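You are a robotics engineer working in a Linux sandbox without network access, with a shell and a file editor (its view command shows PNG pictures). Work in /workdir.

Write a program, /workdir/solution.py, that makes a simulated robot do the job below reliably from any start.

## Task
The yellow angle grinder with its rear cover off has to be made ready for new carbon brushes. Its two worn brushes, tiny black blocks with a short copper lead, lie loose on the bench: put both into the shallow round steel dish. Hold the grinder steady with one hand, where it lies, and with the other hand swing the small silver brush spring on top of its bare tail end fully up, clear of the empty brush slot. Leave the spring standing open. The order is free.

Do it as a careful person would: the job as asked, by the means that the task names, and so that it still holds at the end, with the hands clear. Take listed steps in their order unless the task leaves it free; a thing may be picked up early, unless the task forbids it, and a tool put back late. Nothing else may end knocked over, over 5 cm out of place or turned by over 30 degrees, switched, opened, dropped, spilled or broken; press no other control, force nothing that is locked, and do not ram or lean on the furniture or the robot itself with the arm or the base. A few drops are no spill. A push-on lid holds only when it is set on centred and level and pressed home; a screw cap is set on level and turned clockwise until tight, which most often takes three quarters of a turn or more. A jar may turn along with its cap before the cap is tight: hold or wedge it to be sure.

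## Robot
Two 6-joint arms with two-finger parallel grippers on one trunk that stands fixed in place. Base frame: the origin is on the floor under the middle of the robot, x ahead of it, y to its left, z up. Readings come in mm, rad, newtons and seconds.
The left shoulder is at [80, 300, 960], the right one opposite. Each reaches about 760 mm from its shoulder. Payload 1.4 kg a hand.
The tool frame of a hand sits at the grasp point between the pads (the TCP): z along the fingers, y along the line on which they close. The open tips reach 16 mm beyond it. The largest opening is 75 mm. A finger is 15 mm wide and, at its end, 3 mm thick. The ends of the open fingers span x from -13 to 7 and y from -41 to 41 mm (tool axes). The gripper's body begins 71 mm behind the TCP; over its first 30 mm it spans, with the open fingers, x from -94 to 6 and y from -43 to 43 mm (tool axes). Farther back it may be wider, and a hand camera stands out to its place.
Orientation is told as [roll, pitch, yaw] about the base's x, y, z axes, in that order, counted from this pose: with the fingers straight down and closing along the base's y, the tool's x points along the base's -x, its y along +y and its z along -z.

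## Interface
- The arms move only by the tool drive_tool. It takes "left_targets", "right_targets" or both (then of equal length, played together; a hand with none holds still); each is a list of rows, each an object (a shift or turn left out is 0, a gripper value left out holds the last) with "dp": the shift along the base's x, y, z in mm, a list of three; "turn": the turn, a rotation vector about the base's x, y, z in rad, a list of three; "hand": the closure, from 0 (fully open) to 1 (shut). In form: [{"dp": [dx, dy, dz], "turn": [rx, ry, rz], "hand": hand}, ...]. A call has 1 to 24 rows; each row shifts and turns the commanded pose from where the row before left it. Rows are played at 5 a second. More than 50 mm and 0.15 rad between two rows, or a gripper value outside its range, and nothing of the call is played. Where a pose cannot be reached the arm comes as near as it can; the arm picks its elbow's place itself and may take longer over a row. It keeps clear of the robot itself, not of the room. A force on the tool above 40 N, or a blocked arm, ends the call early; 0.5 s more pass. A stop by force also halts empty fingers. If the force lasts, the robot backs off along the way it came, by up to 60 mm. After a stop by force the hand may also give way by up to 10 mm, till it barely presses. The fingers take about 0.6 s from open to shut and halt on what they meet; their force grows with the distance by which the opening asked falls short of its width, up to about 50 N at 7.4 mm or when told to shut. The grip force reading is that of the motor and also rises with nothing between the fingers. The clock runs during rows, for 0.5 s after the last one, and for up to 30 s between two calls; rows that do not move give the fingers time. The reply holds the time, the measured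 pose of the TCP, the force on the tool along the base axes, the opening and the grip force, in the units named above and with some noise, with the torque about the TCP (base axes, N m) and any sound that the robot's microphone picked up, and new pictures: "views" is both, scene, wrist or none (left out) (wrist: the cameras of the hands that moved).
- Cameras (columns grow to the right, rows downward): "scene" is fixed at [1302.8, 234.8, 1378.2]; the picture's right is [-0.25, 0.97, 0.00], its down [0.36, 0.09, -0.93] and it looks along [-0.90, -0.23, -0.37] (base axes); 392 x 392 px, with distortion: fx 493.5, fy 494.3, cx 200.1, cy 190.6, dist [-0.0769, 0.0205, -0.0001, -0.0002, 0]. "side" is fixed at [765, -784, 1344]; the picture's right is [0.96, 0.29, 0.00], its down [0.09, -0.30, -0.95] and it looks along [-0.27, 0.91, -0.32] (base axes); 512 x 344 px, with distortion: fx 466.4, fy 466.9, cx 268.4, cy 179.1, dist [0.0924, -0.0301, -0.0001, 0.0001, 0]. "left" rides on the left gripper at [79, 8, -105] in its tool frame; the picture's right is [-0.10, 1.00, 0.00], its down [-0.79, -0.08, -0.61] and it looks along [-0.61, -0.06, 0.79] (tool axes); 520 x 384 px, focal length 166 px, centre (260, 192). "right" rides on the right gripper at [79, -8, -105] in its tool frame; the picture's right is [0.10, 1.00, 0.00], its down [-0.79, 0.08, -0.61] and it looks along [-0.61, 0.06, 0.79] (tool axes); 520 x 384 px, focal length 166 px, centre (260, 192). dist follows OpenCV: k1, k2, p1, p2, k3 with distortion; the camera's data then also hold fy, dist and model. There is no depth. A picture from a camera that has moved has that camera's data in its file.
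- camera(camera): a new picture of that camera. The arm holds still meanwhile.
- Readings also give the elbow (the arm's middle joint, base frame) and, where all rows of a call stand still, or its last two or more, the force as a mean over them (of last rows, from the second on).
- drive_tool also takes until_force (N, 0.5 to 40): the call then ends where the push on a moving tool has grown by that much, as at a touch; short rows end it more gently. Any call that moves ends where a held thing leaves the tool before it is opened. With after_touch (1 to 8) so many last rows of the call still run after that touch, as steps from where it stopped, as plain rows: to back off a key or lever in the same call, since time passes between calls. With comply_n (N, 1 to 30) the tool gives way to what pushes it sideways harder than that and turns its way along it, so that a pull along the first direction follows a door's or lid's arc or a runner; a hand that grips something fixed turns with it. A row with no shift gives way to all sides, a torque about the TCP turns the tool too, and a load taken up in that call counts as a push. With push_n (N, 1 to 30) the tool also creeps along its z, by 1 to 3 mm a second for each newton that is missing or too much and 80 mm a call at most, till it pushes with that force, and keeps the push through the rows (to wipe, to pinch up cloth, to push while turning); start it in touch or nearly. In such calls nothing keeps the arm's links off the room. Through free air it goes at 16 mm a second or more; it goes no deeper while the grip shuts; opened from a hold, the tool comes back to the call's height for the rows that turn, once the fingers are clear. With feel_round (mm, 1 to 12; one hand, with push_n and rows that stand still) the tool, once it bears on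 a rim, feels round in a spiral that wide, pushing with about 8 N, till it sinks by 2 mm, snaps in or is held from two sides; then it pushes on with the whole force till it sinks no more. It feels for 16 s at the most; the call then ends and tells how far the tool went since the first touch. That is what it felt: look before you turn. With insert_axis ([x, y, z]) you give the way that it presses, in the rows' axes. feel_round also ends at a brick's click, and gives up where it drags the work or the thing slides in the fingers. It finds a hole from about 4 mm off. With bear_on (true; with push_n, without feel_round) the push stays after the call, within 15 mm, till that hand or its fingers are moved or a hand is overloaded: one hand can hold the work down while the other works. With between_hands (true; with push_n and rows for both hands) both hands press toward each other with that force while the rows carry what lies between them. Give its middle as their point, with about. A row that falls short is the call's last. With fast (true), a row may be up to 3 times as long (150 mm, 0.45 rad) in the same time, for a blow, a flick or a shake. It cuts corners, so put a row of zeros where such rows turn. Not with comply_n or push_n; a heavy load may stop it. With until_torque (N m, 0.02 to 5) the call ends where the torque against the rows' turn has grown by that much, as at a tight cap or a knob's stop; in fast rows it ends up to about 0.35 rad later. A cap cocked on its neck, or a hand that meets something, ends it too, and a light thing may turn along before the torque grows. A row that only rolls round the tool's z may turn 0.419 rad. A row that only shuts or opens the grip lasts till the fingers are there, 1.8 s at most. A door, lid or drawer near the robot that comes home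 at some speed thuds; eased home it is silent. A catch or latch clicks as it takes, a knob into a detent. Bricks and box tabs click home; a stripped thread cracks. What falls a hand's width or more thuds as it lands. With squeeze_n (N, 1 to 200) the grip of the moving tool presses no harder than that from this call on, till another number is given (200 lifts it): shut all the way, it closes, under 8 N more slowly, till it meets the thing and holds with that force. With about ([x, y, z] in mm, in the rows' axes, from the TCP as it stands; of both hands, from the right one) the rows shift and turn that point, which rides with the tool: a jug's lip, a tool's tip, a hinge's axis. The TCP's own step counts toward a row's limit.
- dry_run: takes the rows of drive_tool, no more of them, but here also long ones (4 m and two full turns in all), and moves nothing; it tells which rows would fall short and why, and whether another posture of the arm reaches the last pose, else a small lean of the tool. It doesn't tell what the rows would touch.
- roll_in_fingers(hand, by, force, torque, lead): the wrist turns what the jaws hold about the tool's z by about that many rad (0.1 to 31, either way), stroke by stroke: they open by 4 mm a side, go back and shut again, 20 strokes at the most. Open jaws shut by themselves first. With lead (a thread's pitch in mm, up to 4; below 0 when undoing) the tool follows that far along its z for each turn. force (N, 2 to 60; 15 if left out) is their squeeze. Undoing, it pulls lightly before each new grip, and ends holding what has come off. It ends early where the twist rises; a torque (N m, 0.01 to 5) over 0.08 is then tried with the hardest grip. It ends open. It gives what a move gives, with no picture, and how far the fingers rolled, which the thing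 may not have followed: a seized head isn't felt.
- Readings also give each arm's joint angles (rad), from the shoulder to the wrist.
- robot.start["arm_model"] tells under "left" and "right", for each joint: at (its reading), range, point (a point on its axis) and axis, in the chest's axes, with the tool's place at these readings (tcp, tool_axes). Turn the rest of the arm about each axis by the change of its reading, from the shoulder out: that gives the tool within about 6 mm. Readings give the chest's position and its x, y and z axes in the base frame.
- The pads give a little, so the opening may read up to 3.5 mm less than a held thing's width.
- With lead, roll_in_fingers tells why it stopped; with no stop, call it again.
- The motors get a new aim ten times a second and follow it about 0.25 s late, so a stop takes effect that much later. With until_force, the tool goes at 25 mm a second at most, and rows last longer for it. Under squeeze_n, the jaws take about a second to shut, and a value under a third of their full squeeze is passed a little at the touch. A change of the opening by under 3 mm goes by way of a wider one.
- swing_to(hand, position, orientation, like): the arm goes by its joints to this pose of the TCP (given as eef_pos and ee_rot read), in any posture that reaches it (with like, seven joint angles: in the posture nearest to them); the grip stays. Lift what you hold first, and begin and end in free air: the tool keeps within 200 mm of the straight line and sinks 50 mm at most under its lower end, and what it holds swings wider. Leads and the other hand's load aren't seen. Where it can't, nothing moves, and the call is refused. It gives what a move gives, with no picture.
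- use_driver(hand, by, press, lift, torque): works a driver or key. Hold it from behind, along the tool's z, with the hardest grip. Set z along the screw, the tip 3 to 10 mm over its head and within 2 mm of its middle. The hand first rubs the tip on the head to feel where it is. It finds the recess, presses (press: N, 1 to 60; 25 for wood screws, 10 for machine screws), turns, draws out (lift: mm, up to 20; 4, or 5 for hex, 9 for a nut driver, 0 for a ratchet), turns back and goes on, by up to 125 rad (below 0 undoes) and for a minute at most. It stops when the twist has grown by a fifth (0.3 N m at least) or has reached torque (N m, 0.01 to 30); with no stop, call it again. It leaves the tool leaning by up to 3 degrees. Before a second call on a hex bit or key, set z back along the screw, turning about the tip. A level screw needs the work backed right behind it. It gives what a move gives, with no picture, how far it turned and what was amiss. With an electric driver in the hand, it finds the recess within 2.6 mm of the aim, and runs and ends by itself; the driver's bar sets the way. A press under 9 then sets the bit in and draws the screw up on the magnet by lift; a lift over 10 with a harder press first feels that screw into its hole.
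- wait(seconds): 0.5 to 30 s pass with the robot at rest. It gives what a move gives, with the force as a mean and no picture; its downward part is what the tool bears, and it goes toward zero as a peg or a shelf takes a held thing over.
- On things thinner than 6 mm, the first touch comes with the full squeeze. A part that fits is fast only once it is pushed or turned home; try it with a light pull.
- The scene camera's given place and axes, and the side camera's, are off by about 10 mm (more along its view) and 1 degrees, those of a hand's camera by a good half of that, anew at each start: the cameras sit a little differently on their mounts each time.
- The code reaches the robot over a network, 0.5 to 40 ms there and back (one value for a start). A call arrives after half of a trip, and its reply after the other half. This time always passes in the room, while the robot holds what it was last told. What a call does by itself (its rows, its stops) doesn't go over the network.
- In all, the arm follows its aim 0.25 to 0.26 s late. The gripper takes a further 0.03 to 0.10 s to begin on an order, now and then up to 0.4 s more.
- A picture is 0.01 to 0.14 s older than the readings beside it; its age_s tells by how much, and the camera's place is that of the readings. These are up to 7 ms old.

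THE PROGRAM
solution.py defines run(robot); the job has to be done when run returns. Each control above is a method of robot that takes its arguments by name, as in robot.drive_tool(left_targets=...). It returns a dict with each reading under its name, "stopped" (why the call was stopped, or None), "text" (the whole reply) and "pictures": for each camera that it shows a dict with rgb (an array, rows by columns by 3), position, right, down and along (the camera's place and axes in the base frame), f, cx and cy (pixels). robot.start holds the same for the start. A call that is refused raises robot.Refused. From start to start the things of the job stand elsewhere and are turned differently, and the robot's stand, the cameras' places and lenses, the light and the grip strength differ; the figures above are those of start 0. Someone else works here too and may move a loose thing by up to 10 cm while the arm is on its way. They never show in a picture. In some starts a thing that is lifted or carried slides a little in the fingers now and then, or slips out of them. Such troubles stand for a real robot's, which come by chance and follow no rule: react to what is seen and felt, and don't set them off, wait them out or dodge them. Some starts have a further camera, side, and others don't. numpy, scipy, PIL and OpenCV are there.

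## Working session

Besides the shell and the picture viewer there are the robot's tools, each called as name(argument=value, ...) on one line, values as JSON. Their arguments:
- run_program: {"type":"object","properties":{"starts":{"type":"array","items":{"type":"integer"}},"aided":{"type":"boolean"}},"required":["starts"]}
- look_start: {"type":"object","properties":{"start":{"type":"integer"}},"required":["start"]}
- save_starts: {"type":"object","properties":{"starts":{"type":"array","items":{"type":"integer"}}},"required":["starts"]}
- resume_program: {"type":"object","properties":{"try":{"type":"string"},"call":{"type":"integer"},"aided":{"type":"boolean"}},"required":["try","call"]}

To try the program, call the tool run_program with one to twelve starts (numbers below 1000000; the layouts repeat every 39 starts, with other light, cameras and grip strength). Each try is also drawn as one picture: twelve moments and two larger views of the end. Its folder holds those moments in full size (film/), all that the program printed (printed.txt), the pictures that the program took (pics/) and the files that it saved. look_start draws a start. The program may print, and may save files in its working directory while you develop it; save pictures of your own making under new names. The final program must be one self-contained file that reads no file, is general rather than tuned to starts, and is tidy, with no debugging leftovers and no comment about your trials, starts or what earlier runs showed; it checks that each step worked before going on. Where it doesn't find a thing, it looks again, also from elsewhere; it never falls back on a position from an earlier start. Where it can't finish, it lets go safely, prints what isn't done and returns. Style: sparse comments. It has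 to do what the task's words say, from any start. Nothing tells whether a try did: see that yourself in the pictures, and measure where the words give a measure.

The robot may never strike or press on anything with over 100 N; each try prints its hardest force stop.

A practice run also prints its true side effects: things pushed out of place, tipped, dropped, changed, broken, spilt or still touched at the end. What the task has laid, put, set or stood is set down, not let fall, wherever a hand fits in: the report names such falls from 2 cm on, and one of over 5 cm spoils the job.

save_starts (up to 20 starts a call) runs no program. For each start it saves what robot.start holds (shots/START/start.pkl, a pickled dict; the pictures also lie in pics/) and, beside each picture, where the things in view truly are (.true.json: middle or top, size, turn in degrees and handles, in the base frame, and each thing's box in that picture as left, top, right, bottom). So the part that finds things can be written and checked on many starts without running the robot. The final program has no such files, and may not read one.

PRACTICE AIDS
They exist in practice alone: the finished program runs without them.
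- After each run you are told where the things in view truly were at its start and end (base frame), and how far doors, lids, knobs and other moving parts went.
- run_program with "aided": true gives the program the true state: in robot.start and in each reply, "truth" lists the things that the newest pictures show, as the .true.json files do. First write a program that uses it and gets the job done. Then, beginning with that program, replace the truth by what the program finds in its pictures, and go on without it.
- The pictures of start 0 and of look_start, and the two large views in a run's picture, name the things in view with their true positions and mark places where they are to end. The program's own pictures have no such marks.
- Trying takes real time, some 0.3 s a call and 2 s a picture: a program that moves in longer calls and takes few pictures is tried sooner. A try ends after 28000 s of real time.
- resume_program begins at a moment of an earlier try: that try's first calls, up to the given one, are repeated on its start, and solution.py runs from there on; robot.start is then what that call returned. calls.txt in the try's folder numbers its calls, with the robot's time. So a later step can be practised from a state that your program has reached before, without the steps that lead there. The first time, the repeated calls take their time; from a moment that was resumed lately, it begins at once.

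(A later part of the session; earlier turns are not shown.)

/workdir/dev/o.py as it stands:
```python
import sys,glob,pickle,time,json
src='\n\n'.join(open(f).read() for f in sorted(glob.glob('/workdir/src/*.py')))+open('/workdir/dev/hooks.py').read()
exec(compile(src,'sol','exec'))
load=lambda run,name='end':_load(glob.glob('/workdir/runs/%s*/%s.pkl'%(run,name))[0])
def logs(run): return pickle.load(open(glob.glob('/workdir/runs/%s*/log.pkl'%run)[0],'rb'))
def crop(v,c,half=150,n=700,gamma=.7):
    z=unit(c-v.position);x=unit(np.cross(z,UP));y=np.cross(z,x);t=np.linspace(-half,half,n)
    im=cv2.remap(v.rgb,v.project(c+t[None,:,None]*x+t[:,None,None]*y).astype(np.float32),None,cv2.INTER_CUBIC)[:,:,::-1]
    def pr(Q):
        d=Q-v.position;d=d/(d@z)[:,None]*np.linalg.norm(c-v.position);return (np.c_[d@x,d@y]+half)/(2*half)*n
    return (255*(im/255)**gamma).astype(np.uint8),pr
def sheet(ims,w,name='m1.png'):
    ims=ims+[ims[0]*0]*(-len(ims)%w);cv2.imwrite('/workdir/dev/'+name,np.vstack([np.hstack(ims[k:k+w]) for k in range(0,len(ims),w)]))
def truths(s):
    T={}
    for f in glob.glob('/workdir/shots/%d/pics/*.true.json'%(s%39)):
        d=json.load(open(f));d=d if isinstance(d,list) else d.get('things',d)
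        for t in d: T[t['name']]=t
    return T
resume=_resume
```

```bash
cd /workdir && python dev/verf.py 099 ; grep -v '^$' runs/099_start794/dbg.txt | cut -c1-260 | head -70
```

```text
099_start370 [(np.float64(0.9), 28), (np.float64(0.83), 78), (np.float64(0.75), 80)] drags 0 leads 2 pinches 2 shut 6.4 4.4 releases 2 hold 55.8 pushes 21 watch 2 79 80
099_start371 [(np.float64(0.88), 15), (np.float64(0.76), 86), (np.float64(0.75), 86)] drags 0 leads 2 pinches 2 shut 4.2 7.6 releases 2 hold 55.5 pushes 16 watch 6 79 81
099_start373 [(np.float64(0.69), 36), (np.float64(0.43), 8), (np.float64(0.32), 40)] drags 0 leads 5 pinches 2 shut 4.3 4.2 releases 2 hold 55.7 pushes 41 watch 6 78 79
099_start374 [(np.float64(0.89), 13), (np.float64(0.87), 80), (np.float64(0.74), 80)] drags 0 leads 2 pinches 2 shut 4.9 4.8 releases 2 hold 55.8 pushes 22 watch 6 81 81
099_start528 [(np.float64(0.57), 28), (np.float64(0.55), 9), (np.float64(0.33), 36)] drags 0 leads 4 pinches 2 shut 6.3 3.4 releases 2 hold 58.4 pushes 29 watch 4 79 77
099_start794 [(np.float64(0.75), 81), (np.float64(0.54), 82), (np.float64(0.49), 3)] drags 3 leads 6 pinches 6 shut 6.1 0.0 3.9 releases 2 hold 57.7 pushes 19 watch 5 85 86 80 85
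099_start833 [(np.float64(0.88), 81), (np.float64(0.88), 75), (np.float64(0.7), 14)] drags 7 leads 9 pinches 9 shut 6.3 4.3 releases 2 hold 57.9 pushes 25 watch 9 3 80 79
map 918.9894158433104 [718.  68. 960.] 0.644551283616746 [583.5 116.9 974.9  -0. ] 0.45487684048776733
<map_room call 60>
lead 0.48 [700. -82. 931.] False right 3 dish [ 2.  0. -2.] 0.34 [0.63 bulk 0.02 copper 0.27 block 0.95] gold 0.46 close 0.63 [-0.2 -0.8 -1. ] u [267.   0.   0.]
<brush0 call 74>
pinch cost 0.03 lean 0.72 tilt -0.62 open 13 bend 0.82 gap 15.7 [-3.9  0.1 -3.6] others 6
sight [-1.9  0.4 -0.2] 1.51/1.55 sight [-1.3  0.3 -0. ] 1.66/1.55 [-0.8  0.4  0.2] [-0.3 -0.  -0.4] shut 6.1 lifted 6.0
release cost 1.96 lean 1.16 tilt -0.38 bend 0.66 gap 3.7 [-28.2  -6.9  41.1]
dish [ 2.  4. -2.] 0.52 down [0.2 0.4 2. ] 6.0
dish [ 2. -2. -4.] 0.69 0.44 [ 30. -12. -26.] 0.06 [ 21.  -5. -26.] 
lead 0.35 [791. -50. 930.] False right 3 dish [ 4.  0. -2.] 0.39 [0.45 bulk 0.02 copper 0.30 block 1.00] gold 0.40 close 0.45 [1.7 1.7 0. ] w [13.  0.  0.]
<brush1 call 124>
pinch cost 0.57 lean 1.28 tilt -0.85 open 14 bend 0.47 gap 4.2 [ 0.2 -0.2  0.6] others 3
drag cost 1.46 open 30 reach 768 [0.25, 1.3, -1.57, 12.89] bend 0.47 gap 13.0 height 13.4
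drag cost 1.10 open 65 reach 768 [0.23, 1.4, -1.63, 15.37] bend 0.62 gap 14.4 height 13.7
sight [ 0.3 -0.3 -0.2] 1.87/1.55 -0.6 over [-0.3 -0.1  8.6] on [-2.5 -1.   0.2] 3 dragged [-44.5 -26.7  -2.4] [5.4 2.2 1. ] [-0.3  0.3  1.   3.2 -0.2 -0.5]
lead 1.00 [775. -60. 919.] False right 3 dish  0.24 [0.53 bulk 0.01 copper 0.25 block 1.00] gold 0.42 [0.55 bulk 0.00 copper 0.33 block 1.00] gold 0.42 close 0.55 [16.3 10.7 11.7] w [14.  0.  0.]
<brush2 call 157>
pinch cost 0.52 lean 1.27 tilt -0.84 open 13 bend 0.43 gap 5.5 [-0.1 -1.3  0.4] others 1
drag cost 1.31 open 30 reach 766 [0.25, 1.29, -1.57, 13.77] bend 0.43 gap 14.0 height 13.5
drag cost 1.01 open 65 reach 766 [0.23, 1.4, -1.64, 15.43] bend 0.62 gap 15.7 height 13.9
sight [ 0.2 -0.1 -0. ] 1.69/1.55 -0.8 over [-0.9  0.4  4.4] on [-1.7  0.5 -0.1] 4 dragged [-48.5 -21.3  -2.1] [6.9 3.3 2.2] [-0.4  0.4  1.2  3.5 -0.4 -0.6]
lead 1.00 [773. -61. 919.] False right 3 dish [ 2.  0. -2.] 0.38 [0.48 bulk 0.01 copper 0.20 block 1.00] gold 0.38 [0.49 bulk 0.01 copper 0.36 block 1.00] gold 0.38 close 0.49 [18.3 11.9 11.4] w [13.  0.  0.]
<brush3 call 188>
pinch cost 0.53 lean 1.27 tilt -0.84 open 12 bend 0.43 gap 4.5 [-0.  -1.6 -0.1] others 2
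drag cost 1.33 open 30 reach 766 [0.24, 1.29, -1.57, 13.4] bend 0.43 gap 13.8 height 13.4
drag cost 1.02 open 65 reach 766 [0.23, 1.4, -1.63, 15.04] bend 0.63 gap 15.5 height 13.8
sight [-0.1  0.3  0.4] 1.73/1.55 -1.7 -1.9 -2.3 -1.3 over [-0.7  0.2  5.2] on [-2.2 -0.4 -0.6] 4 dragged [-45.9 -24.8  -0.9] [6.7 2.5 0.9] [-0.6  0.1  1.8  3.6 -0.2  0.6]
lead 1.00 [773. -60. 919.] False right 3 dish [ 0. -4.  0.] 0.42 [0.31 bulk 0.02 copper 0.43 block 1.00] gold 0.43 [0.53 bulk 0.02 copper 0.55 block 1.00] gold 0.43 close 0.53 [-22.  -10.9  11.3] w [14.  0.  0.]
<brush4 call 229>
pinch cost 0.17 lean 1.08 tilt -0.63 open 16 bend 0.60 gap 12.5 [ 3.9 -1.4 -2.4] others 16
sight [ 0.2 -0.1  0.2] 1.69/1.55 sight [-0.2  0.2  0.2] 1.90/1.55 [-1.7 -0.9 -0.2] [-0.5  0.   0.5] shut 0.0 lifted 15.9
lead 1.00 [751. -71. 919.] False right 3 dish  0.23 [0.47 bulk 0.00 copper 0.35 block 1.00] gold 0.44 close 0.47 [-0.9 -0.1 11.5] w [3. 0. 0.]
<brush5 call 258>
pinch cost 0.17 lean 0.88 tilt -0.70 open 15 bend 0.55 gap 13.9 [-6.3 -0.7 -2.2] others 0
sight [0.1 0.2 0.2] 0.82/1.55 sight [0.1 0.5 0.4] 1.80/1.55 [-0.5 -0.   1.1] [ 0.1 -0.  -0.1] shut 3.9 lifted 3.9
release cost 2.52 lean 1.18 tilt -0.88 bend 0.53 gap 3.5 [-1.4  4.6 43.3]
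dish [ 2.  0. -4.] 0.75 down [ 0.6  2.  -1.4] 3.9
dish [ 0. -2. -4.] 0.73 0.43 [ 10.  12. -20.] 0.41 [ 27.  -9. -26.] <stow_brushes call 294>
watch [ 1.5  0.8 -3.   0. ] 0.91 5 0.37
body [1.  2.9 0.2 0. ] 0.62
above 0.28 [-0.7  1.   0.   0. ] hold [-1.8  0.5 -3.6] [-6.9  0.1  0.5] 57.7 16.9
<held call 338>
push 0.25 0.75 1.0 49.0 sight [ 0.2 -1.9  0.   0. ] 0.88 level 2.8 end 8.6,-9.0,4.5 after 19
watch [-0.3  1.1 -0.1  0. ] 0.93 85 0.15
watch [-0.1 -0.1  0.2  0. ] 0.88 86 0.11
watch [ 0.7  0.1 -1.2  0. ] 0.94 80 0.54
watch [-0.1  2.  -1.6  0. ] 0.88 85 0.37
<open_spring call 434>
<withdraw call 435>
```

View /workdir/dev/m1.png

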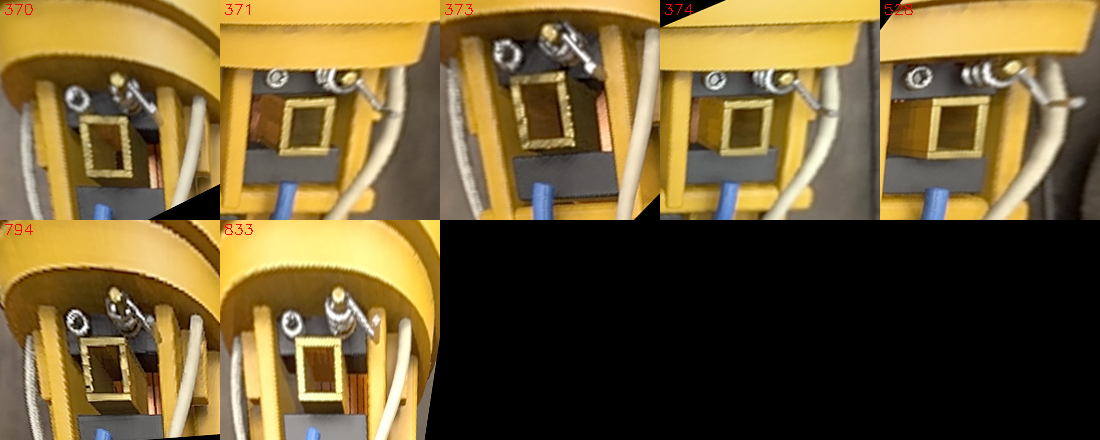

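```bash
cd /workdir && grep -v '^$' runs/099_start833/dbg.txt | grep -v "^drag cost.*open 30" | cut -c1-240 | sed -n 8,90p
```

```text
dish [-4. -2.  2.] 0.43 down [-0.   0.9 -1.4] 6.3
dish [-2. -2.  2.] 0.82 0.46 [ 26.  21. -24.] 0.07 [-63.  -3. -23.] 
lead 0.30 [788. -49. 931.] False right 3 dish [ 0. -6.  4.] 0.34 [0.54 bulk 0.03 copper 0.25 block 1.00] gold 0.43 close 0.54 [ 3.1  1.  -0.8] w [11.  0.  0.]
<brush1 call 144>
pinch cost 0.54 lean 1.18 tilt -0.93 open 12 bend 0.43 gap 4.5 [-0.2 -1.6  0.2] others 7
drag cost 1.04 open 65 reach 766 [0.23, 1.4, -1.63, 15.18] bend 0.62 gap 14.7 height 13.9
sight [0.  0.1 0.1] 1.46/1.55 0.2 over [ 0.7 -1.3  9.6] on [-1.5 -2.5  0. ] 3 dragged [-43.1 -27.6  -2.3] [8.  3.1 0.3] [-0.2 -0.3  1.6  3.  -0.4 -0.4]
lead 1.00 [772. -59. 919.] False right 3 dish  0.20 [0.57 bulk 0.01 copper 0.19 block 1.00] gold 0.43 [0.61 bulk 0.01 copper 0.21 block 1.00] gold 0.44 close 0.61 [18.3 11.3 12. ] w [13.  0.  0.]
<brush2 call 178>
pinch cost 0.53 lean 1.19 tilt -0.93 open 12 bend 0.43 gap 4.4 [-0.2 -1.4 -0.4] others 1
drag cost 1.03 open 65 reach 766 [0.23, 1.4, -1.64, 15.33] bend 0.62 gap 14.8 height 14.0
sight [ 0.2 -0.4 -0.4] 1.44/1.55 -0.6 over [ 1.5 -0.8 13.4] on [-1.1 -3.2  0.2] 4 dragged [-45.  -28.9  -3. ] [7.7 3.4 0.1] [-0.2  0.7  0.   3.9 -0.3 -0.6]
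lead 1.00 [772. -59. 919.] False right 3 dish [ 0. -4.  2.] 0.34 [0.52 bulk 0.03 copper 0.15 block 0.93] gold 0.34 [0.56 bulk 0.00 copper 0.15 block 0.97] gold 0.36 close 0.56 [26.3 11.8  2.9] w [14. 60.  0.]
<brush3 call 216>
pinch cost 1.27 lean 1.22 tilt -0.84 open 12 bend 0.44 gap 7.9 [ 3.8 -0.3 14.7] others 0
drag cost 1.32 open 65 reach 770 [0.22, 1.4, -1.57, 14.42] bend 0.54 gap 13.5 height 8.1
sight [ 0.1 -0.3 -0.4] 1.37/1.40 0.9 over [-0.2 -1.2  9. ] on [-1.  -1.3  1.5] 4 dragged [-44.2 -24.8  -0.9] [7.3 3.7 1.2] [-0.2  0.7 -0.   4.3  0.3  0.1]
lead 1.00 [780. -59. 919.] False right 3 dish [ 0. -4.  0.] 0.52 [0.55 bulk 0.02 copper 0.18 block 0.99] gold 0.40 [0.55 bulk 0.01 copper 0.19 block 0.97] gold 0.40 close 0.55 [17.8 12.8  2.4] w [12. 60.  0.]
<brush4 call 254>
pinch cost 1.33 lean 1.23 tilt -0.84 open 12 bend 0.43 gap 7.0 [ 4.4 -0.3 14.4] others 0
drag cost 1.36 open 65 reach 770 [0.23, 1.4, -1.57, 14.73] bend 0.53 gap 12.8 height 7.9
sight [-0.3  0.1 -0.1] 1.42/1.44 1.9 0.1 over [ 0.7  1.9 11.8] on [-3.6  1.   0. ] 4 dragged [-47.3 -18.8  -1.7] [7.5 3.7 1.3] [-0.3  0.7  0.3  3.7 -0.3  0.3]
lead 1.00 [780. -57. 919.] False right 3 dish  0.23 [0.58 bulk 0.01 copper 0.17 block 0.94] gold 0.38 [0.56 bulk 0.01 copper 0.16 block 0.94] gold 0.38 close 0.56 [18.9 12.1  2.2] w [317.   0. -90.]
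<brush5 call 295>
pinch cost 1.82 lean 1.23 tilt -0.84 open 12 bend 0.43 gap 7.4 [ 4.   0.4 15.1] others 1
drag cost 1.56 open 65 reach 771 [0.24, 1.38, -1.56, 13.85] bend 0.43 gap 12.5 height 4.7
sight [0.2 0.  0.2] 1.36/1.35 -0.3 over [-0.4 -1.8  5.7] on [-3.1 -2.8  2.1] 4 dragged [-47.9 -25.3  -0.7] [3.9 2.5 1.3] [-0.4  0.5  0.9  5.3  0.6  0.9]
lead 1.00 [781. -57. 919.] False right 3 dish  0.21 [0.52 bulk 0.00 copper 0.23 block 1.00] gold 0.42 close 0.52 [-5.5  2.3 11.3] w [13.  0.  0.]
<brush6 call 325>
pinch cost 0.39 lean 1.11 tilt -0.90 open 12 bend 0.64 gap 10.9 [-0.6 -1.9 -1. ] others 0
drag cost 0.64 open 65 reach 749 [0.27, 1.27, -1.65, 16.52] bend 0.64 gap 26.6 height 12.7
sight [-0.4  0.  -0.3] 1.31/1.55 3.3 -0.1 over [-0.2  0.6 10.1] on [-4.9 -0.3  1.8] 4 dragged [-52.  -20.3 -11.9] [4.  1.7 0.1] [-0.3 -0.3  0.2  4.1 -0.3  0.8]
lead 1.00 [757. -66. 919.] False right 3 dish  0.28 [0.51 bulk 0.00 copper 0.25 block 1.00] gold 0.44 close 0.51 [ 5.4  7.7 12.1] w [16.  0.  0.]
<brush7 call 352>
pinch cost 0.24 lean 1.15 tilt -0.74 open 20 bend 0.59 gap 9.3 [ 4.4 -0.8 -2.2] others 0
drag cost 0.48 open 65 reach 736 [-0.29, 1.2, 1.64, 16.66] bend 0.68 gap 23.0 height 12.4
sight [-0.3  0.4  0.3] 1.44/1.55 1.8 -0.7 over [ 0.4  0.7 14.1] on [-0.   0.4  0.3] 0 dragged [-43.8 -17.7   1.5] [7.3 2.8 1. ] [-0.6  0.1  0.6  5.2 -0.2  0.6]
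lead 1.00 [744. -70. 919.] False right 3 dish  0.14 [0.35 bulk 0.00 copper 0.23 block 1.00] gold 0.49 [0.49 bulk 0.01 copper 0.26 block 1.00] gold 0.49 close 0.49 [-19.   -4.8  12.4] w [12.  0.  0.]
<brush8 call 386>
pinch cost 0.15 lean 1.00 tilt -0.52 open 22 bend 0.61 gap 11.5 [ 3.7 -1.7 -2.5] others 0
sight [-0.7  0.2 -0.5] 1.38/1.55 sight [-0.6  0.3 -0.3] 1.30/1.55 [-0.3 -3.2  0.7] [-1.2  1.1  0.9] shut 4.3 lifted 4.3
release cost 2.43 lean 1.20 tilt -0.40 bend 0.65 gap 3.1 [-14.  -20.3  40.1]
dish [-4. -2.  2.] 0.50 down [ 1.2 -0.3 -1. ] 4.3
dish [-2.  0.  2.] 0.87 0.35 [ -2. -27. -26.] 0.30 [ 26.  21. -24.] <stow_brushes call 424>
watch [-3.7 -1.6  0.5  0. ] 0.95 9 0.11
watch [ 0.4  0.2 -0.6  0. ] 0.89 3 0.44
body [-0.1  1.2  1.1 -0. ] 0.44
above 0.25 [0.5 2.2 0.  0. ] hold [-3.2  0.1 -1.1] [4.4 1.5 2.8] 57.9 16.8
<held call 478>
push 0.20 0.75 1.0 51.0 sight [-0.9 -1.6  0.   0. ] 0.91 level 2.7 end 7.8,-9.8,0.9 after 25
watch [0.3 3.2 0.1 0. ] 0.91 80 0.59
watch [ 0.6  1.1 -0.   0. ] 0.94 79 0.48
<open_spring call 552>
<withdraw call 555>
```

run_program(starts=[375,376,377,378,379,380,381,383])

```text
start 375: the program ran to its end; ended at 518 s after 365 calls; force stops 0; side effects: none; picture: runs/100_start375/film.png
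truly, at the start (base frame, mm): worn carbon brush middle [605.0, -171.0, 927.0], turned 89.0 degrees; steel parts dish middle [668.0, -11.0, 941.0], turned -86.0 degrees; used carbon brush middle [650.0, -126.0, 927.0], turned -90.0 degrees; angle grinder middle [531.0, 132.0, 959.0], turned 0.0 degrees; solder spool middle [509.0, 392.0, 938.0], turned -90.0 degrees; rear cover middle [530.0, -291.0, 950.0], turned 1.0 degrees; worn grinding disc middle [530.0, 248.0, 938.0], turned -90.0 degrees; disc guard middle [540.0, 219.0, 940.0], turned to -0.0 degrees (shut -40.0, open 40.0); spindle lock button middle [520.0, 207.0, 1002.0], slid to -0.0 (shut 0.0, open 4.0); cover screw middle [519.0, -458.0, 923.0], turned -140.0 degrees; cross-head screwdriver middle [519.0, -113.0, 928.0], turned -66.0 degrees; tape lock slider middle [599.0, 384.0, 937.0], slid to 0.0 (shut 0.0, open 6.0); grinder switch middle [565.0, 121.0, 963.0], slid to -0.0 (shut 0.0, open 12.0); grinder cord middle [629.0, -381.0, 929.0]; tape measure middle [635.0, 381.0, 937.0], turned -87.0 degrees; side handle middle [464.0, 610.0, 941.0], turned 172.0 degrees
truly, at the end (base frame, mm): worn carbon brush middle [649.0, -26.0, 939.0], turned 25.0 degrees; steel parts dish middle [668.0, -11.0, 941.0], turned -86.0 degrees; used carbon brush middle [675.0, 0.0, 941.0], turned 173.0 degrees; angle grinder middle [531.0, 132.0, 959.0], turned 1.0 degrees; spindle lock button middle [520.0, 207.0, 1002.0], slid to -0.0 (shut 0.0, open 4.0); rear cover middle [530.0, -290.0, 950.0], turned 2.0 degrees; guard clamp lever middle [509.0, 271.0, 955.0], turned to -0.0 degrees (shut 0.0, open 70.0); worn grinding disc middle [530.0, 248.0, 938.0], turned -89.0 degrees; solder spool middle [509.0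, 392.0, 938.0], turned -90.0 degrees; disc guard middle [540.0, 219.0, 940.0], turned to 0.0 degrees (shut -40.0, open 40.0); cross-head screwdriver middle [519.0, -112.0, 928.0], turned -67.0 degrees; cover screw middle [519.0, -458.0, 923.0], turned -140.0 degrees; tape lock slider middle [599.0, 384.0, 937.0], slid to 0.0 (shut 0.0, open 6.0); tape hook middle [603.0, 398.0, 937.0], slid to -0.0 (shut 0.0, open 48.0); grinder cord middle [629.0, -380.0, 929.0]; grinder switch middle [566.0, 121.0, 963.0], slid to -0.0 (shut 0.0, open 12.0)
truly, parts that move: disc guard turns from -40 (shut) to 40 (open) degrees: -0 at the start, -0 to -0 on the way, 0 at the end; spindle lock button slides from 0 (shut) to 4 (open) mm: -0 at the start, -0 to -0 on the way, -0 at the end; tape lock slider slides from 0 (shut) to 6 (open) mm: 0 at the start, 0 to 0 on the way, 0 at the end; grinder switch slides from 0 (shut) to 12 (open) mm: -0 at the start, -0 to -0 on the way, -0 at the end; guard clamp lever turns from 0 (shut) to 70 (open) degrees: -0 at the start, -0 to -0 on the way, -0 at the end; tape hook slides from 0 (shut) to 48 (open) mm: -0 at the start, -0 to -0 on the way, -0 at the end; brush box flap turns from 0 (shut) to 130 (open) degrees: -0 at the start, -0 to -0 on the way, -0 at the end; spare switch rocker turns from -10 (shut) to 10 (open) degrees: -10 at the start, -10 to -10 on the way, -10 at the end
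drags 0 leads 2 pinches 2 shut 4.1 4.1 releases 2 hold 54.8 pushes 26 17 watch 4 4 80 80

start 376: the program ran to its end; ended at 501 s after 328 calls; force stops 0; side effects: none; picture: runs/100_start376/film.png
truly, at the start (base frame, mm): worn carbon brush middle [668.0, -164.0, 927.0], turned -122.0 degrees; steel parts dish middle [670.0, 61.0, 941.0], turned 180.0 degrees; used carbon brush middle [650.0, -126.0, 927.0], turned -90.0 degrees; angle grinder middle [531.0, 132.0, 959.0], turned 0.0 degrees; guard clamp lever middle [509.0, 271.0, 955.0], turned to -0.0 degrees (shut 0.0, open 70.0); solder spool middle [509.0, 392.0, 938.0], turned -90.0 degrees; rear cover middle [530.0, -291.0, 950.0], turned 1.0 degrees; worn grinding disc middle [530.0, 248.0, 938.0], turned -90.0 degrees; disc guard middle [540.0, 219.0, 940.0], turned to -0.0 degrees (shut -40.0, open 40.0); spindle lock button middle [520.0, 207.0, 1002.0], slid to -0.0 (shut 0.0, open 4.0); cover screw middle [519.0, -458.0, 923.0], turned -140.0 degrees; cross-head screwdriver middle [519.0, -113.0, 928.0], turned -66.0 degrees; tape lock slider middle [599.0, 384.0, 937.0], slid to 0.0 (shut 0.0, open 6.0); tape hook middle [603.0, 398.0, 937.0], slid to -0.0 (shut 0.0, open 48.0); grinder switch middle [565.0, 121.0, 963.0], slid to -0.0 (shut 0.0, open 12.0); grinder cord middle [629.0, -381.0, 929.0]
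truly, at the end (base frame, mm): worn carbon brush middle [683.0, 38.0, 937.0], turned -131.0 degrees; steel parts dish middle [670.0, 61.0, 941.0], turned 179.0 degrees; used carbon brush middle [663.0, 68.0, 941.0], turned -31.0 degrees; angle grinder middle [531.0, 132.0, 959.0], turned 0.0 degrees; spindle lock button middle [520.0, 207.0, 1002.0], slid to -0.0 (shut 0.0, open 4.0); guard clamp lever middle [509.0, 271.0, 955.0], turned to -0.0 degrees (shut 0.0, open 70.0); rear cover middle [530.0, -290.0, 950.0], turned 2.0 degrees; worn grinding disc middle [530.0, 248.0, 938.0], turned -90.0 degrees; solder spool middle [509.0, 392.0, 938.0], turned -90.0 degrees; disc guard middle [540.0, 219.0, 940.0], turned to 0.0 degrees (shut -40.0, open 40.0); tape lock slider middle [599.0, 384.0, 937.0], slid to 0.0 (shut 0.0, open 6.0); cross-head screwdriver middle [519.0, -112.0, 928.0], turned -67.0 degrees; cover screw middle [519.0, -458.0, 923.0], turned -140.0 degrees; tape hook middle [603.0, 398.0, 937.0], slid to -0.0 (shut 0.0, open 48.0); grinder switch middle [565.0, 121.0, 963.0], slid to -0.0 (shut 0.0, open 12.0); tape measure middle [635.0, 381.0, 937.0], turned -87.0 degrees
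truly, parts that move: guard clamp lever turns from 0 (shut) to 70 (open) degrees: -0 at the start, -0 to -0 on the way, -0 at the end; disc guard turns from -40 (shut) to 40 (open) degrees: -0 at the start, -0 to -0 on the way, 0 at the end; spindle lock button slides from 0 (shut) to 4 (open) mm: -0 at the start, -0 to -0 on the way, -0 at the end; tape lock slider slides from 0 (shut) to 6 (open) mm: 0 at the start, 0 to 0 on the way, 0 at the end; tape hook slides from 0 (shut) to 48 (open) mm: -0 at the start, -0 to -0 on the way, -0 at the end; grinder switch slides from 0 (shut) to 12 (open) mm: -0 at the start, -0 to -0 on the way, -0 at the end; brush box flap turns from 0 (shut) to 130 (open) degrees: -0 at the start, -0 to -0 on the way, -0 at the end; spare switch rocker turns from -10 (shut) to 10 (open) degrees: -10 at the start, -10 to -10 on the way, -10 at the end
drags 0 leads 3 pinches 2 shut 6.0 7.5 releases 2 hold 54.2 pushes 20 15 watch 7 13 80 79

start 377: the program ran to its end; ended at 386 s after 268 calls; force stops 0; side effects: none; picture: runs/100_start377/film.png
truly, at the start (base frame, mm): worn carbon brush middle [649.0, -204.0, 927.0], turned 34.0 degrees; steel parts dish middle [665.0, -70.0, 941.0], turned -90.0 degrees; used carbon brush middle [650.0, -226.0, 927.0], turned -90.0 degrees; angle grinder middle [531.0, 32.0, 959.0], turned 0.0 degrees; solder spool middle [509.0, 292.0, 938.0], turned -90.0 degrees; cross-head screwdriver middle [519.0, -213.0, 928.0], turned -66.0 degrees; rear cover middle [530.0, -391.0, 950.0], turned 1.0 degrees; guard clamp lever middle [509.0, 171.0, 955.0], turned to -0.0 degrees (shut 0.0, open 70.0); side handle middle [464.0, 510.0, 941.0], turned 172.0 degrees; flange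 nut middle [530.0, 148.0, 933.0], turned -90.0 degrees; worn grinding disc middle [530.0, 148.0, 938.0], turned -90.0 degrees; grinder spindle middle [530.0, 147.0, 940.0], turned to 0.0 degrees (shut 0.0, open 360.0); soldering gun middle [587.0, 507.0, 936.0], turned -103.0 degrees; disc guard middle [540.0, 119.0, 940.0], turned to -0.0 degrees (shut -40.0, open 40.0); tape hook middle [603.0, 298.0, 937.0], slid to -0.0 (shut 0.0, open 48.0); spindle lock button middle [520.0, 107.0, 1002.0], slid to -0.0 (shut 0.0, open 4.0)
truly, at the end (base frame, mm): worn carbon brush middle [674.0, -102.0, 939.0], turned 34.0 degrees; steel parts dish middle [665.0, -70.0, 941.0], turned -90.0 degrees; used carbon brush middle [674.0, -54.0, 937.0], turned 30.0 degrees; angle grinder middle [531.0, 32.0, 959.0], turned 0.0 degrees; upper brush spring middle [542.0, -39.0, 973.0], turned to 80.0 degrees (shut 0.0, open 80.0); solder spool middle [509.0, 292.0, 938.0], turned -90.0 degrees; rear cover middle [530.0, -390.0, 950.0], turned 2.0 degrees; cross-head screwdriver middle [519.0, -212.0, 928.0], turned -67.0 degrees; guard clamp lever middle [510.0, 171.0, 955.0], turned to -0.0 degrees (shut 0.0, open 70.0); spindle lock button middle [520.0, 107.0, 1002.0], slid to -0.0 (shut 0.0, open 4.0); tape lock slider middle [599.0, 284.0, 937.0], slid to 0.0 (shut 0.0, open 6.0); tape hook middle [603.0, 298.0, 937.0], slid to -0.0 (shut 0.0, open 48.0); worn grinding disc middle [530.0, 148.0, 938.0], turned -90.0 degrees; soldering gun middle [587.0, 507.0, 936.0], turned -103.0 degrees; tape measure middle [635.0, 281.0, 937.0], turned -87.0 degrees; disc guard middle [540.0, 118.0, 940.0], turned to -0.0 degrees (shut -40.0, open 40.0)
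truly, parts that move: guard clamp lever turns from 0 (shut) to 70 (open) degrees: -0 at the start, -0 to -0 on the way, -0 at the end; grinder spindle turns from 0 (shut) to 360 (open) degrees: 0 at the start, 0 to 0 on the way, 0 at the end; disc guard turns from -40 (shut) to 40 (open) degrees: -0 at the start, -0 to -0 on the way, -0 at the end; tape hook slides from 0 (shut) to 48 (open) mm: -0 at the start, -0 to -0 on the way, -0 at the end; spindle lock button slides from 0 (shut) to 4 (open) mm: -0 at the start, -0 to -0 on the way, -0 at the end; grinder switch slides from 0 (shut) to 12 (open) mm: -0 at the start, -0 to -0 on the way, -0 at the end; tape lock slider slides from 0 (shut) to 6 (open) mm: 0 at the start, 0 to 0 on the way, 0 at the end; spare switch rocker turns from -10 (shut) to 10 (open) degrees: -10 at the start, -10 to -10 on the way, -10 at the end
drags 0 leads 2 pinches 2 shut 6.2 4.0 releases 2 hold 54.6 pushes 18 watch 9 81 78

start 378: the program ran to its end; ended at 453 s after 297 calls; force stops 0; side effects: none; picture: runs/100_start378/film.png
truly, at the start (base frame, mm): worn carbon brush middle [637.0, -198.0, 927.0], turned -34.0 degrees; steel parts dish middle [673.0, 46.0, 941.0], turned 174.0 degrees; used carbon brush middle [650.0, -126.0, 927.0], turned -90.0 degrees; angle grinder middle [531.0, 132.0, 959.0], turned 0.0 degrees; guard clamp lever middle [509.0, 271.0, 955.0], turned to -0.0 degrees (shut 0.0, open 70.0); solder spool middle [509.0, 392.0, 938.0], turned -90.0 degrees; rear cover middle [530.0, -291.0, 950.0], turned 1.0 degrees; worn grinding disc middle [530.0, 248.0, 938.0], turned -90.0 degrees; disc guard middle [540.0, 219.0, 940.0], turned to -0.0 degrees (shut -40.0,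 open 40.0); spindle lock button middle [520.0, 207.0, 1002.0], slid to -0.0 (shut 0.0, open 4.0); cover screw middle [519.0, -458.0, 923.0], turned -140.0 degrees; cross-head screwdriver middle [519.0, -113.0, 928.0], turned -66.0 degrees; grinder switch middle [565.0, 121.0, 963.0], slid to -0.0 (shut 0.0, open 12.0); grinder cord middle [629.0, -381.0, 929.0]; tape measure middle [635.0, 381.0, 937.0], turned -87.0 degrees; side handle middle [464.0, 610.0, 941.0], turned 172.0 degrees
truly, at the end (base frame, mm): worn carbon brush middle [675.0, 25.0, 939.0], turned 70.0 degrees; steel parts dish middle [673.0, 46.0, 941.0], turned 174.0 degrees; used carbon brush middle [673.0, 58.0, 940.0], turned -110.0 degrees; angle grinder middle [531.0, 132.0, 959.0], turned 1.0 degrees; spindle lock button middle [520.0, 207.0, 1002.0], slid to -0.0 (shut 0.0, open 4.0); guard clamp lever middle [509.0, 271.0, 955.0], turned to -0.0 degrees (shut 0.0, open 70.0); rear cover middle [530.0, -290.0, 950.0], turned 2.0 degrees; worn grinding disc middle [530.0, 248.0, 938.0], turned -89.0 degrees; solder spool middle [509.0, 392.0, 938.0], turned -90.0 degrees; disc guard middle [540.0, 219.0, 940.0], turned to -0.0 degrees (shut -40.0, open 40.0); tape lock slider middle [599.0, 384.0, 937.0], slid to 0.0 (shut 0.0, open 6.0); cross-head screwdriver middle [519.0, -112.0, 928.0], turned -67.0 degrees; tape hook middle [603.0, 398.0, 937.0], slid to -0.0 (shut 0.0, open 48.0); grinder switch middle [566.0, 121.0, 963.0], slid to -0.0 (shut 0.0, open 12.0); tape measure middle [635.0, 381.0, 937.0], turned -87.0 degrees; grinder cord middle [629.0, -380.0, 928.0]
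truly, parts that move: guard clamp lever turns from 0 (shut) to 70 (open) degrees: -0 at the start, -0 to -0 on the way, -0 at the end; disc guard turns from -40 (shut) to 40 (open) degrees: -0 at the start, -0 to -0 on the way, -0 at the end; spindle lock button slides from 0 (shut) to 4 (open) mm: -0 at the start, -0 to -0 on the way, -0 at the end; grinder switch slides from 0 (shut) to 12 (open) mm: -0 at the start, -0 to -0 on the way, -0 at the end; tape lock slider slides from 0 (shut) to 6 (open) mm: 0 at the start, 0 to 0 on the way, 0 at the end; tape hook slides from 0 (shut) to 48 (open) mm: -0 at the start, -0 to -0 on the way, -0 at the end; brush box flap turns from 0 (shut) to 130 (open) degrees: -0 at the start, -0 to -0 on the way, -0 at the end; spare switch rocker turns from -10 (shut) to 10 (open) degrees: -10 at the start, -10 to -10 on the way, -10 at the end
drags 0 leads 2 pinches 2 shut 6.5 4.3 releases 2 hold 55.7 pushes 19 watch 9 80 80

start 379: the program ran to its end; ended at 1853 s after 1134 calls; force stops 0; side effects: none; picture: runs/100_start379/film.png
truly, at the start (base frame, mm): worn carbon brush middle [695.0, -132.0, 927.0], turned 126.0 degrees; steel parts dish middle [665.0, -20.0, 941.0], turned -90.0 degrees; used carbon brush middle [650.0, -176.0, 927.0], turned -90.0 degrees; angle grinder middle [531.0, 82.0, 959.0], turned 0.0 degrees; solder spool middle [509.0, 342.0, 938.0], turned -90.0 degrees; rear cover middle [530.0, -341.0, 950.0], turned 1.0 degrees; worn grinding disc middle [530.0, 198.0, 938.0], turned -90.0 degrees; cross-head screwdriver middle [519.0, -163.0, 928.0], turned -66.0 degrees; disc guard middle [540.0, 169.0, 940.0], turned to -0.0 degrees (shut -40.0, open 40.0); spindle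 lock button middle [520.0, 157.0, 1002.0], slid to -0.0 (shut 0.0, open 4.0); cover screw middle [519.0, -508.0, 923.0], turned -140.0 degrees; side handle middle [464.0, 560.0, 941.0], turned 172.0 degrees; soldering gun middle [587.0, 557.0, 936.0], turned -103.0 degrees; tape measure middle [635.0, 331.0, 937.0], turned -87.0 degrees; grinder cord middle [629.0, -431.0, 929.0]; grinder switch middle [565.0, 71.0, 963.0], slid to -0.0 (shut 0.0, open 12.0)
truly, at the end (base frame, mm): worn carbon brush middle [670.0, -8.0, 938.0], turned -64.0 degrees; steel parts dish middle [665.0, -20.0, 941.0], turned -90.0 degrees; used carbon brush middle [660.0, -8.0, 941.0], turned -70.0 degrees; angle grinder middle [531.0, 82.0, 959.0], turned 0.0 degrees; rear cover middle [530.0, -340.0, 950.0], turned 2.0 degrees; solder spool middle [509.0, 342.0, 938.0], turned -90.0 degrees; guard clamp lever middle [509.0, 221.0, 955.0], turned to -0.0 degrees (shut 0.0, open 70.0); spindle lock button middle [520.0, 157.0, 1002.0], slid to -0.0 (shut 0.0, open 4.0); cross-head screwdriver middle [519.0, -162.0, 928.0], turned -67.0 degrees; worn grinding disc middle [530.0, 198.0, 938.0], turned -90.0 degrees; tape lock slider middle [599.0, 334.0, 937.0], slid to 0.0 (shut 0.0, open 6.0); disc guard middle [540.0, 168.0, 940.0], turned to -0.0 degrees (shut -40.0, open 40.0); tape hook middle [603.0, 348.0, 937.0], slid to -0.0 (shut 0.0, open 48.0); tape measure middle [635.0, 331.0, 937.0], turned -87.0 degrees; soldering gun middle [587.0, 557.0, 936.0], turned -103.0 degrees; grinder cord middle [629.0, -430.0, 928.0]
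truly, parts that move: disc guard turns from -40 (shut) to 40 (open) degrees: -0 at the start, -0 to -0 on the way, -0 at the end; spindle lock button slides from 0 (shut) to 4 (open) mm: -0 at the start, -0 to -0 on the way, -0 at the end; grinder switch slides from 0 (shut) to 12 (open) mm: -0 at the start, -0 to -0 on the way, -0 at the end; guard clamp lever turns from 0 (shut) to 70 (open) degrees: -0 at the start, -0 to -0 on the way, -0 at the end; tape lock slider slides from 0 (shut) to 6 (open) mm: 0 at the start, 0 to 0 on the way, 0 at the end; tape hook slides from 0 (shut) to 48 (open) mm: -0 at the start, -0 to -0 on the way, -0 at the end; spare switch rocker turns from -10 (shut) to 10 (open) degrees: -10 at the start, -10 to -10 on the way, -10 at the end; brush box flap turns from 0 (shut) to 130 (open) degrees: -0 at the start, -0 to -0 on the way, -0 at the end
drags 0 leads 56 pinches 2 shut 6.2 6.0 releases 2 hold 56.3 pushes 16 watch 5 77 79
Not done: the brushes are not both in the dish (no further brush is to

start 380: the program ran to its end; ended at 443 s after 312 calls; force stops 0; side effects: none; picture: runs/100_start380/film.png
truly, at the start (base frame, mm): worn carbon brush middle [727.0, -88.0, 927.0], turned -156.0 degrees; steel parts dish middle [683.0, 46.0, 941.0], turned -8.0 degrees; used carbon brush middle [650.0, -126.0, 927.0], turned -90.0 degrees; angle grinder middle [531.0, 132.0, 959.0], turned 0.0 degrees; guard clamp lever middle [509.0, 271.0, 955.0], turned to -0.0 degrees (shut 0.0, open 70.0); solder spool middle [509.0, 392.0, 938.0], turned -90.0 degrees; rear cover middle [530.0, -291.0, 950.0], turned 1.0 degrees; worn grinding disc middle [530.0, 248.0, 938.0], turned -90.0 degrees; disc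 guard middle [540.0, 219.0, 940.0], turned to -0.0 degrees (shut -40.0, open 40.0); spindle lock button middle [520.0, 207.0, 1002.0], slid to -0.0 (shut 0.0, open 4.0); cover screw middle [519.0, -458.0, 923.0], turned -140.0 degrees; cross-head screwdriver middle [519.0, -113.0, 928.0], turned -66.0 degrees; tape lock slider middle [599.0, 384.0, 937.0], slid to 0.0 (shut 0.0, open 6.0); grinder switch middle [565.0, 121.0, 963.0], slid to -0.0 (shut 0.0, open 12.0); grinder cord middle [629.0, -381.0, 929.0]; tape measure middle [635.0, 381.0, 937.0], turned -87.0 degrees
truly, at the end (base frame, mm): worn carbon brush middle [689.0, 29.0, 941.0], turned -141.0 degrees; steel parts dish middle [683.0, 45.0, 941.0], turned -10.0 degrees; used carbon brush middle [691.0, 53.0, 941.0], turned -135.0 degrees; angle grinder middle [531.0, 132.0, 959.0], turned 1.0 degrees; spindle lock button middle [520.0, 207.0, 1002.0], slid to -0.0 (shut 0.0, open 4.0); guard clamp lever middle [508.0, 271.0, 955.0], turned to -0.0 degrees (shut 0.0, open 70.0); rear cover middle [530.0, -290.0, 950.0], turned 2.0 degrees; worn grinding disc middle [529.0, 248.0, 938.0], turned -89.0 degrees; solder spool middle [509.0, 392.0, 938.0], turned -90.0 degrees; disc guard middle [540.0, 219.0, 940.0], turned to -0.0 degrees (shut -40.0, open 40.0); cross-head screwdriver middle [519.0, -112.0, 928.0], turned -67.0 degrees; tape lock slider middle [599.0, 384.0, 937.0], slid to 0.0 (shut 0.0, open 6.0); tape hook middle [603.0, 398.0, 937.0], slid to -0.0 (shut 0.0, open 48.0); grinder switch middle [566.0, 121.0, 963.0], slid to -0.0 (shut 0.0, open 12.0); tape measure middle [635.0, 381.0, 937.0], turned -87.0 degrees; grinder cord middle [629.0, -380.0, 929.0]
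truly, parts that move: guard clamp lever turns from 0 (shut) to 70 (open) degrees: -0 at the start, -0 to -0 on the way, -0 at the end; disc guard turns from -40 (shut) to 40 (open) degrees: -0 at the start, -0 to -0 on the way, -0 at the end; spindle lock button slides from 0 (shut) to 4 (open) mm: -0 at the start, -0 to -0 on the way, -0 at the end; tape lock slider slides from 0 (shut) to 6 (open) mm: 0 at the start, 0 to 0 on the way, 0 at the end; grinder switch slides from 0 (shut) to 12 (open) mm: -0 at the start, -0 to -0 on the way, -0 at the end; tape hook slides from 0 (shut) to 48 (open) mm: -0 at the start, -0 to -0 on the way, -0 at the end; brush box flap turns from 0 (shut) to 130 (open) degrees: -0 at the start, -0 to -0 on the way, -0 at the end; spare switch rocker turns from -10 (shut) to 10 (open) degrees: -10 at the start, -10 to -10 on the way, -10 at the end
drags 0 leads 2 pinches 2 shut 4.7 6.6 releases 2 hold 54.8 pushes 22 watch 6 81 78

start 381: the program ran to its end; ended at 445 s after 301 calls; force stops 0; side effects: none; picture: runs/100_start381/film.png
truly, at the start (base frame, mm): worn carbon brush middle [676.0, -173.0, 927.0], turned 45.0 degrees; steel parts dish middle [665.0, -70.0, 941.0], turned -90.0 degrees; used carbon brush middle [650.0, -226.0, 927.0], turned -90.0 degrees; angle grinder middle [531.0, 32.0, 959.0], turned 0.0 degrees; solder spool middle [509.0, 292.0, 938.0], turned -90.0 degrees; cross-head screwdriver middle [519.0, -213.0, 928.0], turned -66.0 degrees; rear cover middle [530.0, -391.0, 950.0], turned 1.0 degrees; side handle middle [464.0, 510.0, 941.0], turned 172.0 degrees; worn grinding disc middle [530.0, 148.0, 938.0], turned -90.0 degrees; soldering gun middle [587.0,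 507.0, 936.0], turned -103.0 degrees; disc guard middle [540.0, 119.0, 940.0], turned to -0.0 degrees (shut -40.0, open 40.0); spindle lock button middle [520.0, 107.0, 1002.0], slid to -0.0 (shut 0.0, open 4.0); tape measure middle [635.0, 281.0, 937.0], turned -87.0 degrees; cover screw middle [519.0, -558.0, 923.0], turned -140.0 degrees; grinder cord middle [629.0, -481.0, 929.0]; grinder switch middle [565.0, 21.0, 963.0], slid to -0.0 (shut 0.0, open 12.0)
truly, at the end (base frame, mm): worn carbon brush middle [647.0, -54.0, 939.0], turned 75.0 degrees; steel parts dish middle [665.0, -70.0, 941.0], turned -90.0 degrees; used carbon brush middle [662.0, -58.0, 941.0], turned -81.0 degrees; angle grinder middle [531.0, 32.0, 959.0], turned 0.0 degrees; solder spool middle [509.0, 292.0, 938.0], turned -90.0 degrees; rear cover middle [530.0, -391.0, 950.0], turned 1.0 degrees; cross-head screwdriver middle [519.0, -213.0, 928.0], turned -66.0 degrees; guard clamp lever middle [509.0, 171.0, 955.0], turned to -0.0 degrees (shut 0.0, open 70.0); spindle lock button middle [520.0, 107.0, 1002.0], slid to -0.0 (shut 0.0, open 4.0); tape lock slider middle [599.0, 284.0, 937.0], slid to 0.0 (shut 0.0, open 6.0); tape hook middle [603.0, 298.0, 937.0], slid to -0.0 (shut 0.0, open 48.0); worn grinding disc middle [530.0, 148.0, 938.0], turned -90.0 degrees; soldering gun middle [587.0, 507.0, 936.0], turned -103.0 degrees; tape measure middle [635.0, 281.0, 937.0], turned -87.0 degrees; side handle middle [464.0, 510.0, 941.0], turned 172.0 degrees; disc guard middle [540.0, 119.0, 940.0], turned to -0.0 degrees (shut -40.0, open 40.0)
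truly, parts that move: disc guard turns from -40 (shut) to 40 (open) degrees: -0 at the start, -0 to -0 on the way, -0 at the end; spindle lock button slides from 0 (shut) to 4 (open) mm: -0 at the start, -0 to -0 on the way, -0 at the end; grinder switch slides from 0 (shut) to 12 (open) mm: -0 at the start, -0 to -0 on the way, -0 at the end; guard clamp lever turns from 0 (shut) to 70 (open) degrees: -0 at the start, -0 to -0 on the way, -0 at the end; tape lock slider slides from 0 (shut) to 6 (open) mm: 0 at the start, 0 to 0 on the way, 0 at the end; tape hook slides from 0 (shut) to 48 (open) mm: -0 at the start, -0 to -0 on the way, -0 at the end; spare switch rocker turns from -10 (shut) to 10 (open) degrees: -10 at the start, -10 to -10 on the way, -10 at the end; brush box flap turns from 0 (shut) to 130 (open) degrees: -0 at the start, -0 to -0 on the way, -0 at the end
drags 0 leads 3 pinches 3 shut 6.4 5.9 releases 2 hold 56.0 pushes 22 watch 8 78 78

start 383: the program ran to its end; ended at 407 s after 284 calls; force stops 0; side effects: none; picture: runs/100_start383/film.png
truly, at the start (base frame, mm): worn carbon brush middle [683.0, -195.0, 927.0], turned -19.0 degrees; steel parts dish middle [665.0, -20.0, 941.0], turned -90.0 degrees; used carbon brush middle [650.0, -176.0, 927.0], turned -90.0 degrees; angle grinder middle [531.0, 82.0, 959.0], turned 0.0 degrees; solder spool middle [509.0, 342.0, 938.0], turned -90.0 degrees; guard clamp lever middle [509.0, 221.0, 955.0], turned to -0.0 degrees (shut 0.0, open 70.0); rear cover middle [530.0, -341.0, 950.0], turned 1.0 degrees; worn grinding disc middle [530.0, 198.0, 938.0], turned -90.0 degrees; cross-head screwdriver middle [519.0, -163.0, 928.0], turned -66.0 degrees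; disc guard middle [540.0, 169.0, 940.0], turned to -0.0 degrees (shut -40.0, open 40.0); spindle lock button middle [520.0, 157.0, 1002.0], slid to -0.0 (shut 0.0, open 4.0); cover screw middle [519.0, -508.0, 923.0], turned -140.0 degrees; side handle middle [464.0, 560.0, 941.0], turned 172.0 degrees; soldering gun middle [587.0, 557.0, 936.0], turned -103.0 degrees; tape measure middle [635.0, 331.0, 937.0], turned -87.0 degrees; grinder cord middle [629.0, -431.0, 929.0]
truly, at the end (base frame, mm): worn carbon brush middle [634.0, 8.0, 941.0], turned 5.0 degrees; steel parts dish middle [665.0, -20.0, 941.0], turned -90.0 degrees; used carbon brush middle [662.0, -15.0, 941.0], turned -74.0 degrees; angle grinder middle [531.0, 82.0, 959.0], turned 1.0 degrees; rear cover middle [530.0, -340.0, 950.0], turned 2.0 degrees; guard clamp lever middle [509.0, 221.0, 955.0], turned to -0.0 degrees (shut 0.0, open 70.0); solder spool middle [509.0, 342.0, 938.0], turned -90.0 degrees; spindle lock button middle [520.0, 157.0, 1002.0], slid to -0.0 (shut 0.0, open 4.0); cross-head screwdriver middle [519.0, -162.0, 928.0], turned -67.0 degrees; worn grinding disc middle [529.0, 197.0, 938.0], turned -89.0 degrees; disc guard middle [540.0, 169.0, 940.0], turned to -0.0 degrees (shut -40.0, open 40.0); tape lock slider middle [599.0, 334.0, 937.0], slid to 0.0 (shut 0.0, open 6.0); tape hook middle [603.0, 348.0, 937.0], slid to -0.0 (shut 0.0, open 48.0); tape measure middle [635.0, 331.0, 937.0], turned -87.0 degrees; soldering gun middle [587.0, 557.0, 936.0], turned -103.0 degrees; grinder cord middle [630.0, -430.0, 928.0]
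truly, parts that move: guard clamp lever turns from 0 (shut) to 70 (open) degrees: -0 at the start, -0 to -0 on the way, -0 at the end; disc guard turns from -40 (shut) to 40 (open) degrees: -0 at the start, -0 to -0 on the way, -0 at the end; spindle lock button slides from 0 (shut) to 4 (open) mm: -0 at the start, -0 to -0 on the way, -0 at the end; grinder switch slides from 0 (shut) to 12 (open) mm: -0 at the start, -0 to -0 on the way, -0 at the end; tape lock slider slides from 0 (shut) to 6 (open) mm: 0 at the start, 0 to 0 on the way, 0 at the end; tape hook slides from 0 (shut) to 48 (open) mm: -0 at the start, -0 to -0 on the way, -0 at the end; spare switch rocker turns from -10 (shut) to 10 (open) degrees: -10 at the start, -10 to -10 on the way, -10 at the end; brush box flap turns from 0 (shut) to 130 (open) degrees: -0 at the start, -0 to -0 on the way, -0 at the end
drags 0 leads 2 pinches 2 shut 6.7 4.1 releases 2 hold 55.7 pushes 23 watch 6 80 81
```

```bash
cd /workdir && grep -v '^$' runs/100_start379/dbg.txt | cut -c1-240 | sed -n 1,24p; grep -n "def count_terminals" -B2 -A32 src/c_find.py
```

```text
map 916.9128438836984 [666.  -20.  957.9] 0.6466737604238835 [541.   18.5 971.8   0. ] 0.5075455222019832
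<map_room call 60>
lead 0.37 [ 652. -182.  931.] False right 3 dish  0.29 [0.60 bulk 0.01 copper 0.23 block 1.00] gold 0.54 close 0.60 [-1.  -0.8 -1.8] u [272.   0.   0.]
<brush0 call 74>
pinch cost 0.01 lean 0.54 tilt -0.33 open 18 bend 0.88 gap 18.8 [-3.3 -0.  -3.8] others 2
sight [0.2 1.1 0.3] 1.18/1.55 sight [-0.1  1.   0.3] 1.29/1.55 [ 0.6 -0.8  0.1] [-0.3 -0.6  0.3] shut 6.2 lifted 6.2
release cost 0.03 lean 0.86 tilt -0.75 bend 1.00 gap 10.9 [ 0.6  0.2 30. ]
dish [ 0. -2.  2.] 0.81 down [-0.2  0.5 -0.1] 6.1
dish [0. 0. 2.] 0.82 0.40 [ -3.   6. -16.] 0.08 [-49. -19. -10.] 
lead 0.31 [ 695. -129.  929.] False right 3 dish [ 0. -4.  0.] 0.53 [0.55 bulk 0.02 copper 0.22 block 1.00] gold 0.39 close 0.55 [-2.  -1.  -0.1] w [127.   0.   0.]
<brush1 call 133>
pinch cost 0.01 lean 0.73 tilt 0.44 open 14 bend 0.84 gap 16.5 [-1.5 -0.1 -3.5] others 3
sight [0.8 0.7 0.4] 1.27/1.55 sight [ 0.3  0.9 -0. ] 1.55/1.55 [-0.1 -0.9 -0.5] [-0.2  0.7 -0.6] shut 6.0 lifted 6.0
release cost 0.23 lean 0.85 tilt 0.74 bend 0.88 gap 10.6 [-11.7  32.5  30. ]
dish [-2.  0.  2.] 0.81 down [0.5 1.1 0.4] 6.0
dish [ 0. -2.  2.] 0.61 0.42 [ -3.   6. -17.] 0.09 [  8.   1. -18.] dish [0. 0. 2.] 0.89 0.41 [ -3.   6. -17.] 0.04 [  8.   4. -20.] 
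lead 1.00 [687. -98. 917.] True right 4 dish [-2. -2.  4.] 0.87 
lead 1.00 [661. -15. 917.] True right 4 dish [-2.  0.  2.] 0.94 
lead 0.25 [701. 268. 928.] False left 3 dish  0.10 [0.38 bulk 0.22 copper 0.03 block 0.76] gold 0.58 [0.48 bulk 0.20 copper 0.04 block 0.76] gold 0.58 close 0.00 [ 0.1 -1.9 -3.5] w [252.   0. -90.]
lead 0.19 [ 720. -100.  917.] True right 4 dish [ 0. -4.  2.] 0.76 
lead 0.19 [720.  70. 917.] True left 4 dish [-2.  2.  2.] 0.55 
lead 0.18 [ 498. -109.  929.] False right 3 dish [-2. -2.  0.] 0.55 [0.16 bulk 0.00 copper 0.02 block 0.00] gold -0.08 close 0.00 [-12.6  24.7  -8.8] w [-9.  0. 90.]
lead 0.18 [ 550. -100.  917.] True right 4 dish [-2. -4.  4.] 0.83 
lead 0.17 [ 720. -270.  917.] True right 4 dish [ 2.  0. -4.] 0.32 
241-
242-
243:def count_terminals(views, dish, bench):
244-    """The number of brass terminals that show in the dish."""
245-    points = grid(np.arange(-66.0, 67), np.arange(-66.0, 67), np.arange(1, 20, 1.5))
246-    points = points[np.hypot(*points.T[:2]) < 66] + [*dish[:2], bench + DISH_FLOOR]
247-    blurs = [1.1 * view.f / np.linalg.norm(view.position - dish) for view in views]
248-    brass = np.array([np.multiply(*view.sample(points, cv2.GaussianBlur(view.contrast["gold"], (0, 0), blur)))
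249-                      for view, blur in zip(views, blurs)])
250-    for count in range(2):
251-        score = (brass.mean(0) + np.sort(brass, 0)[-2]) / 2
252-        print("%.2f" % score.max(), (points[score.argmax()] - dish).round(), end=" ")  #dbg
253-        if score.max() < 0.16:
254-            return count
255-        best = points[score.argmax()]
256-        for values, view in zip(brass, views):
257-            values[np.linalg.norm(np.cross(points - best, unit(best - view.position)), axis=1) < 11] = 0
258-    return 2
```

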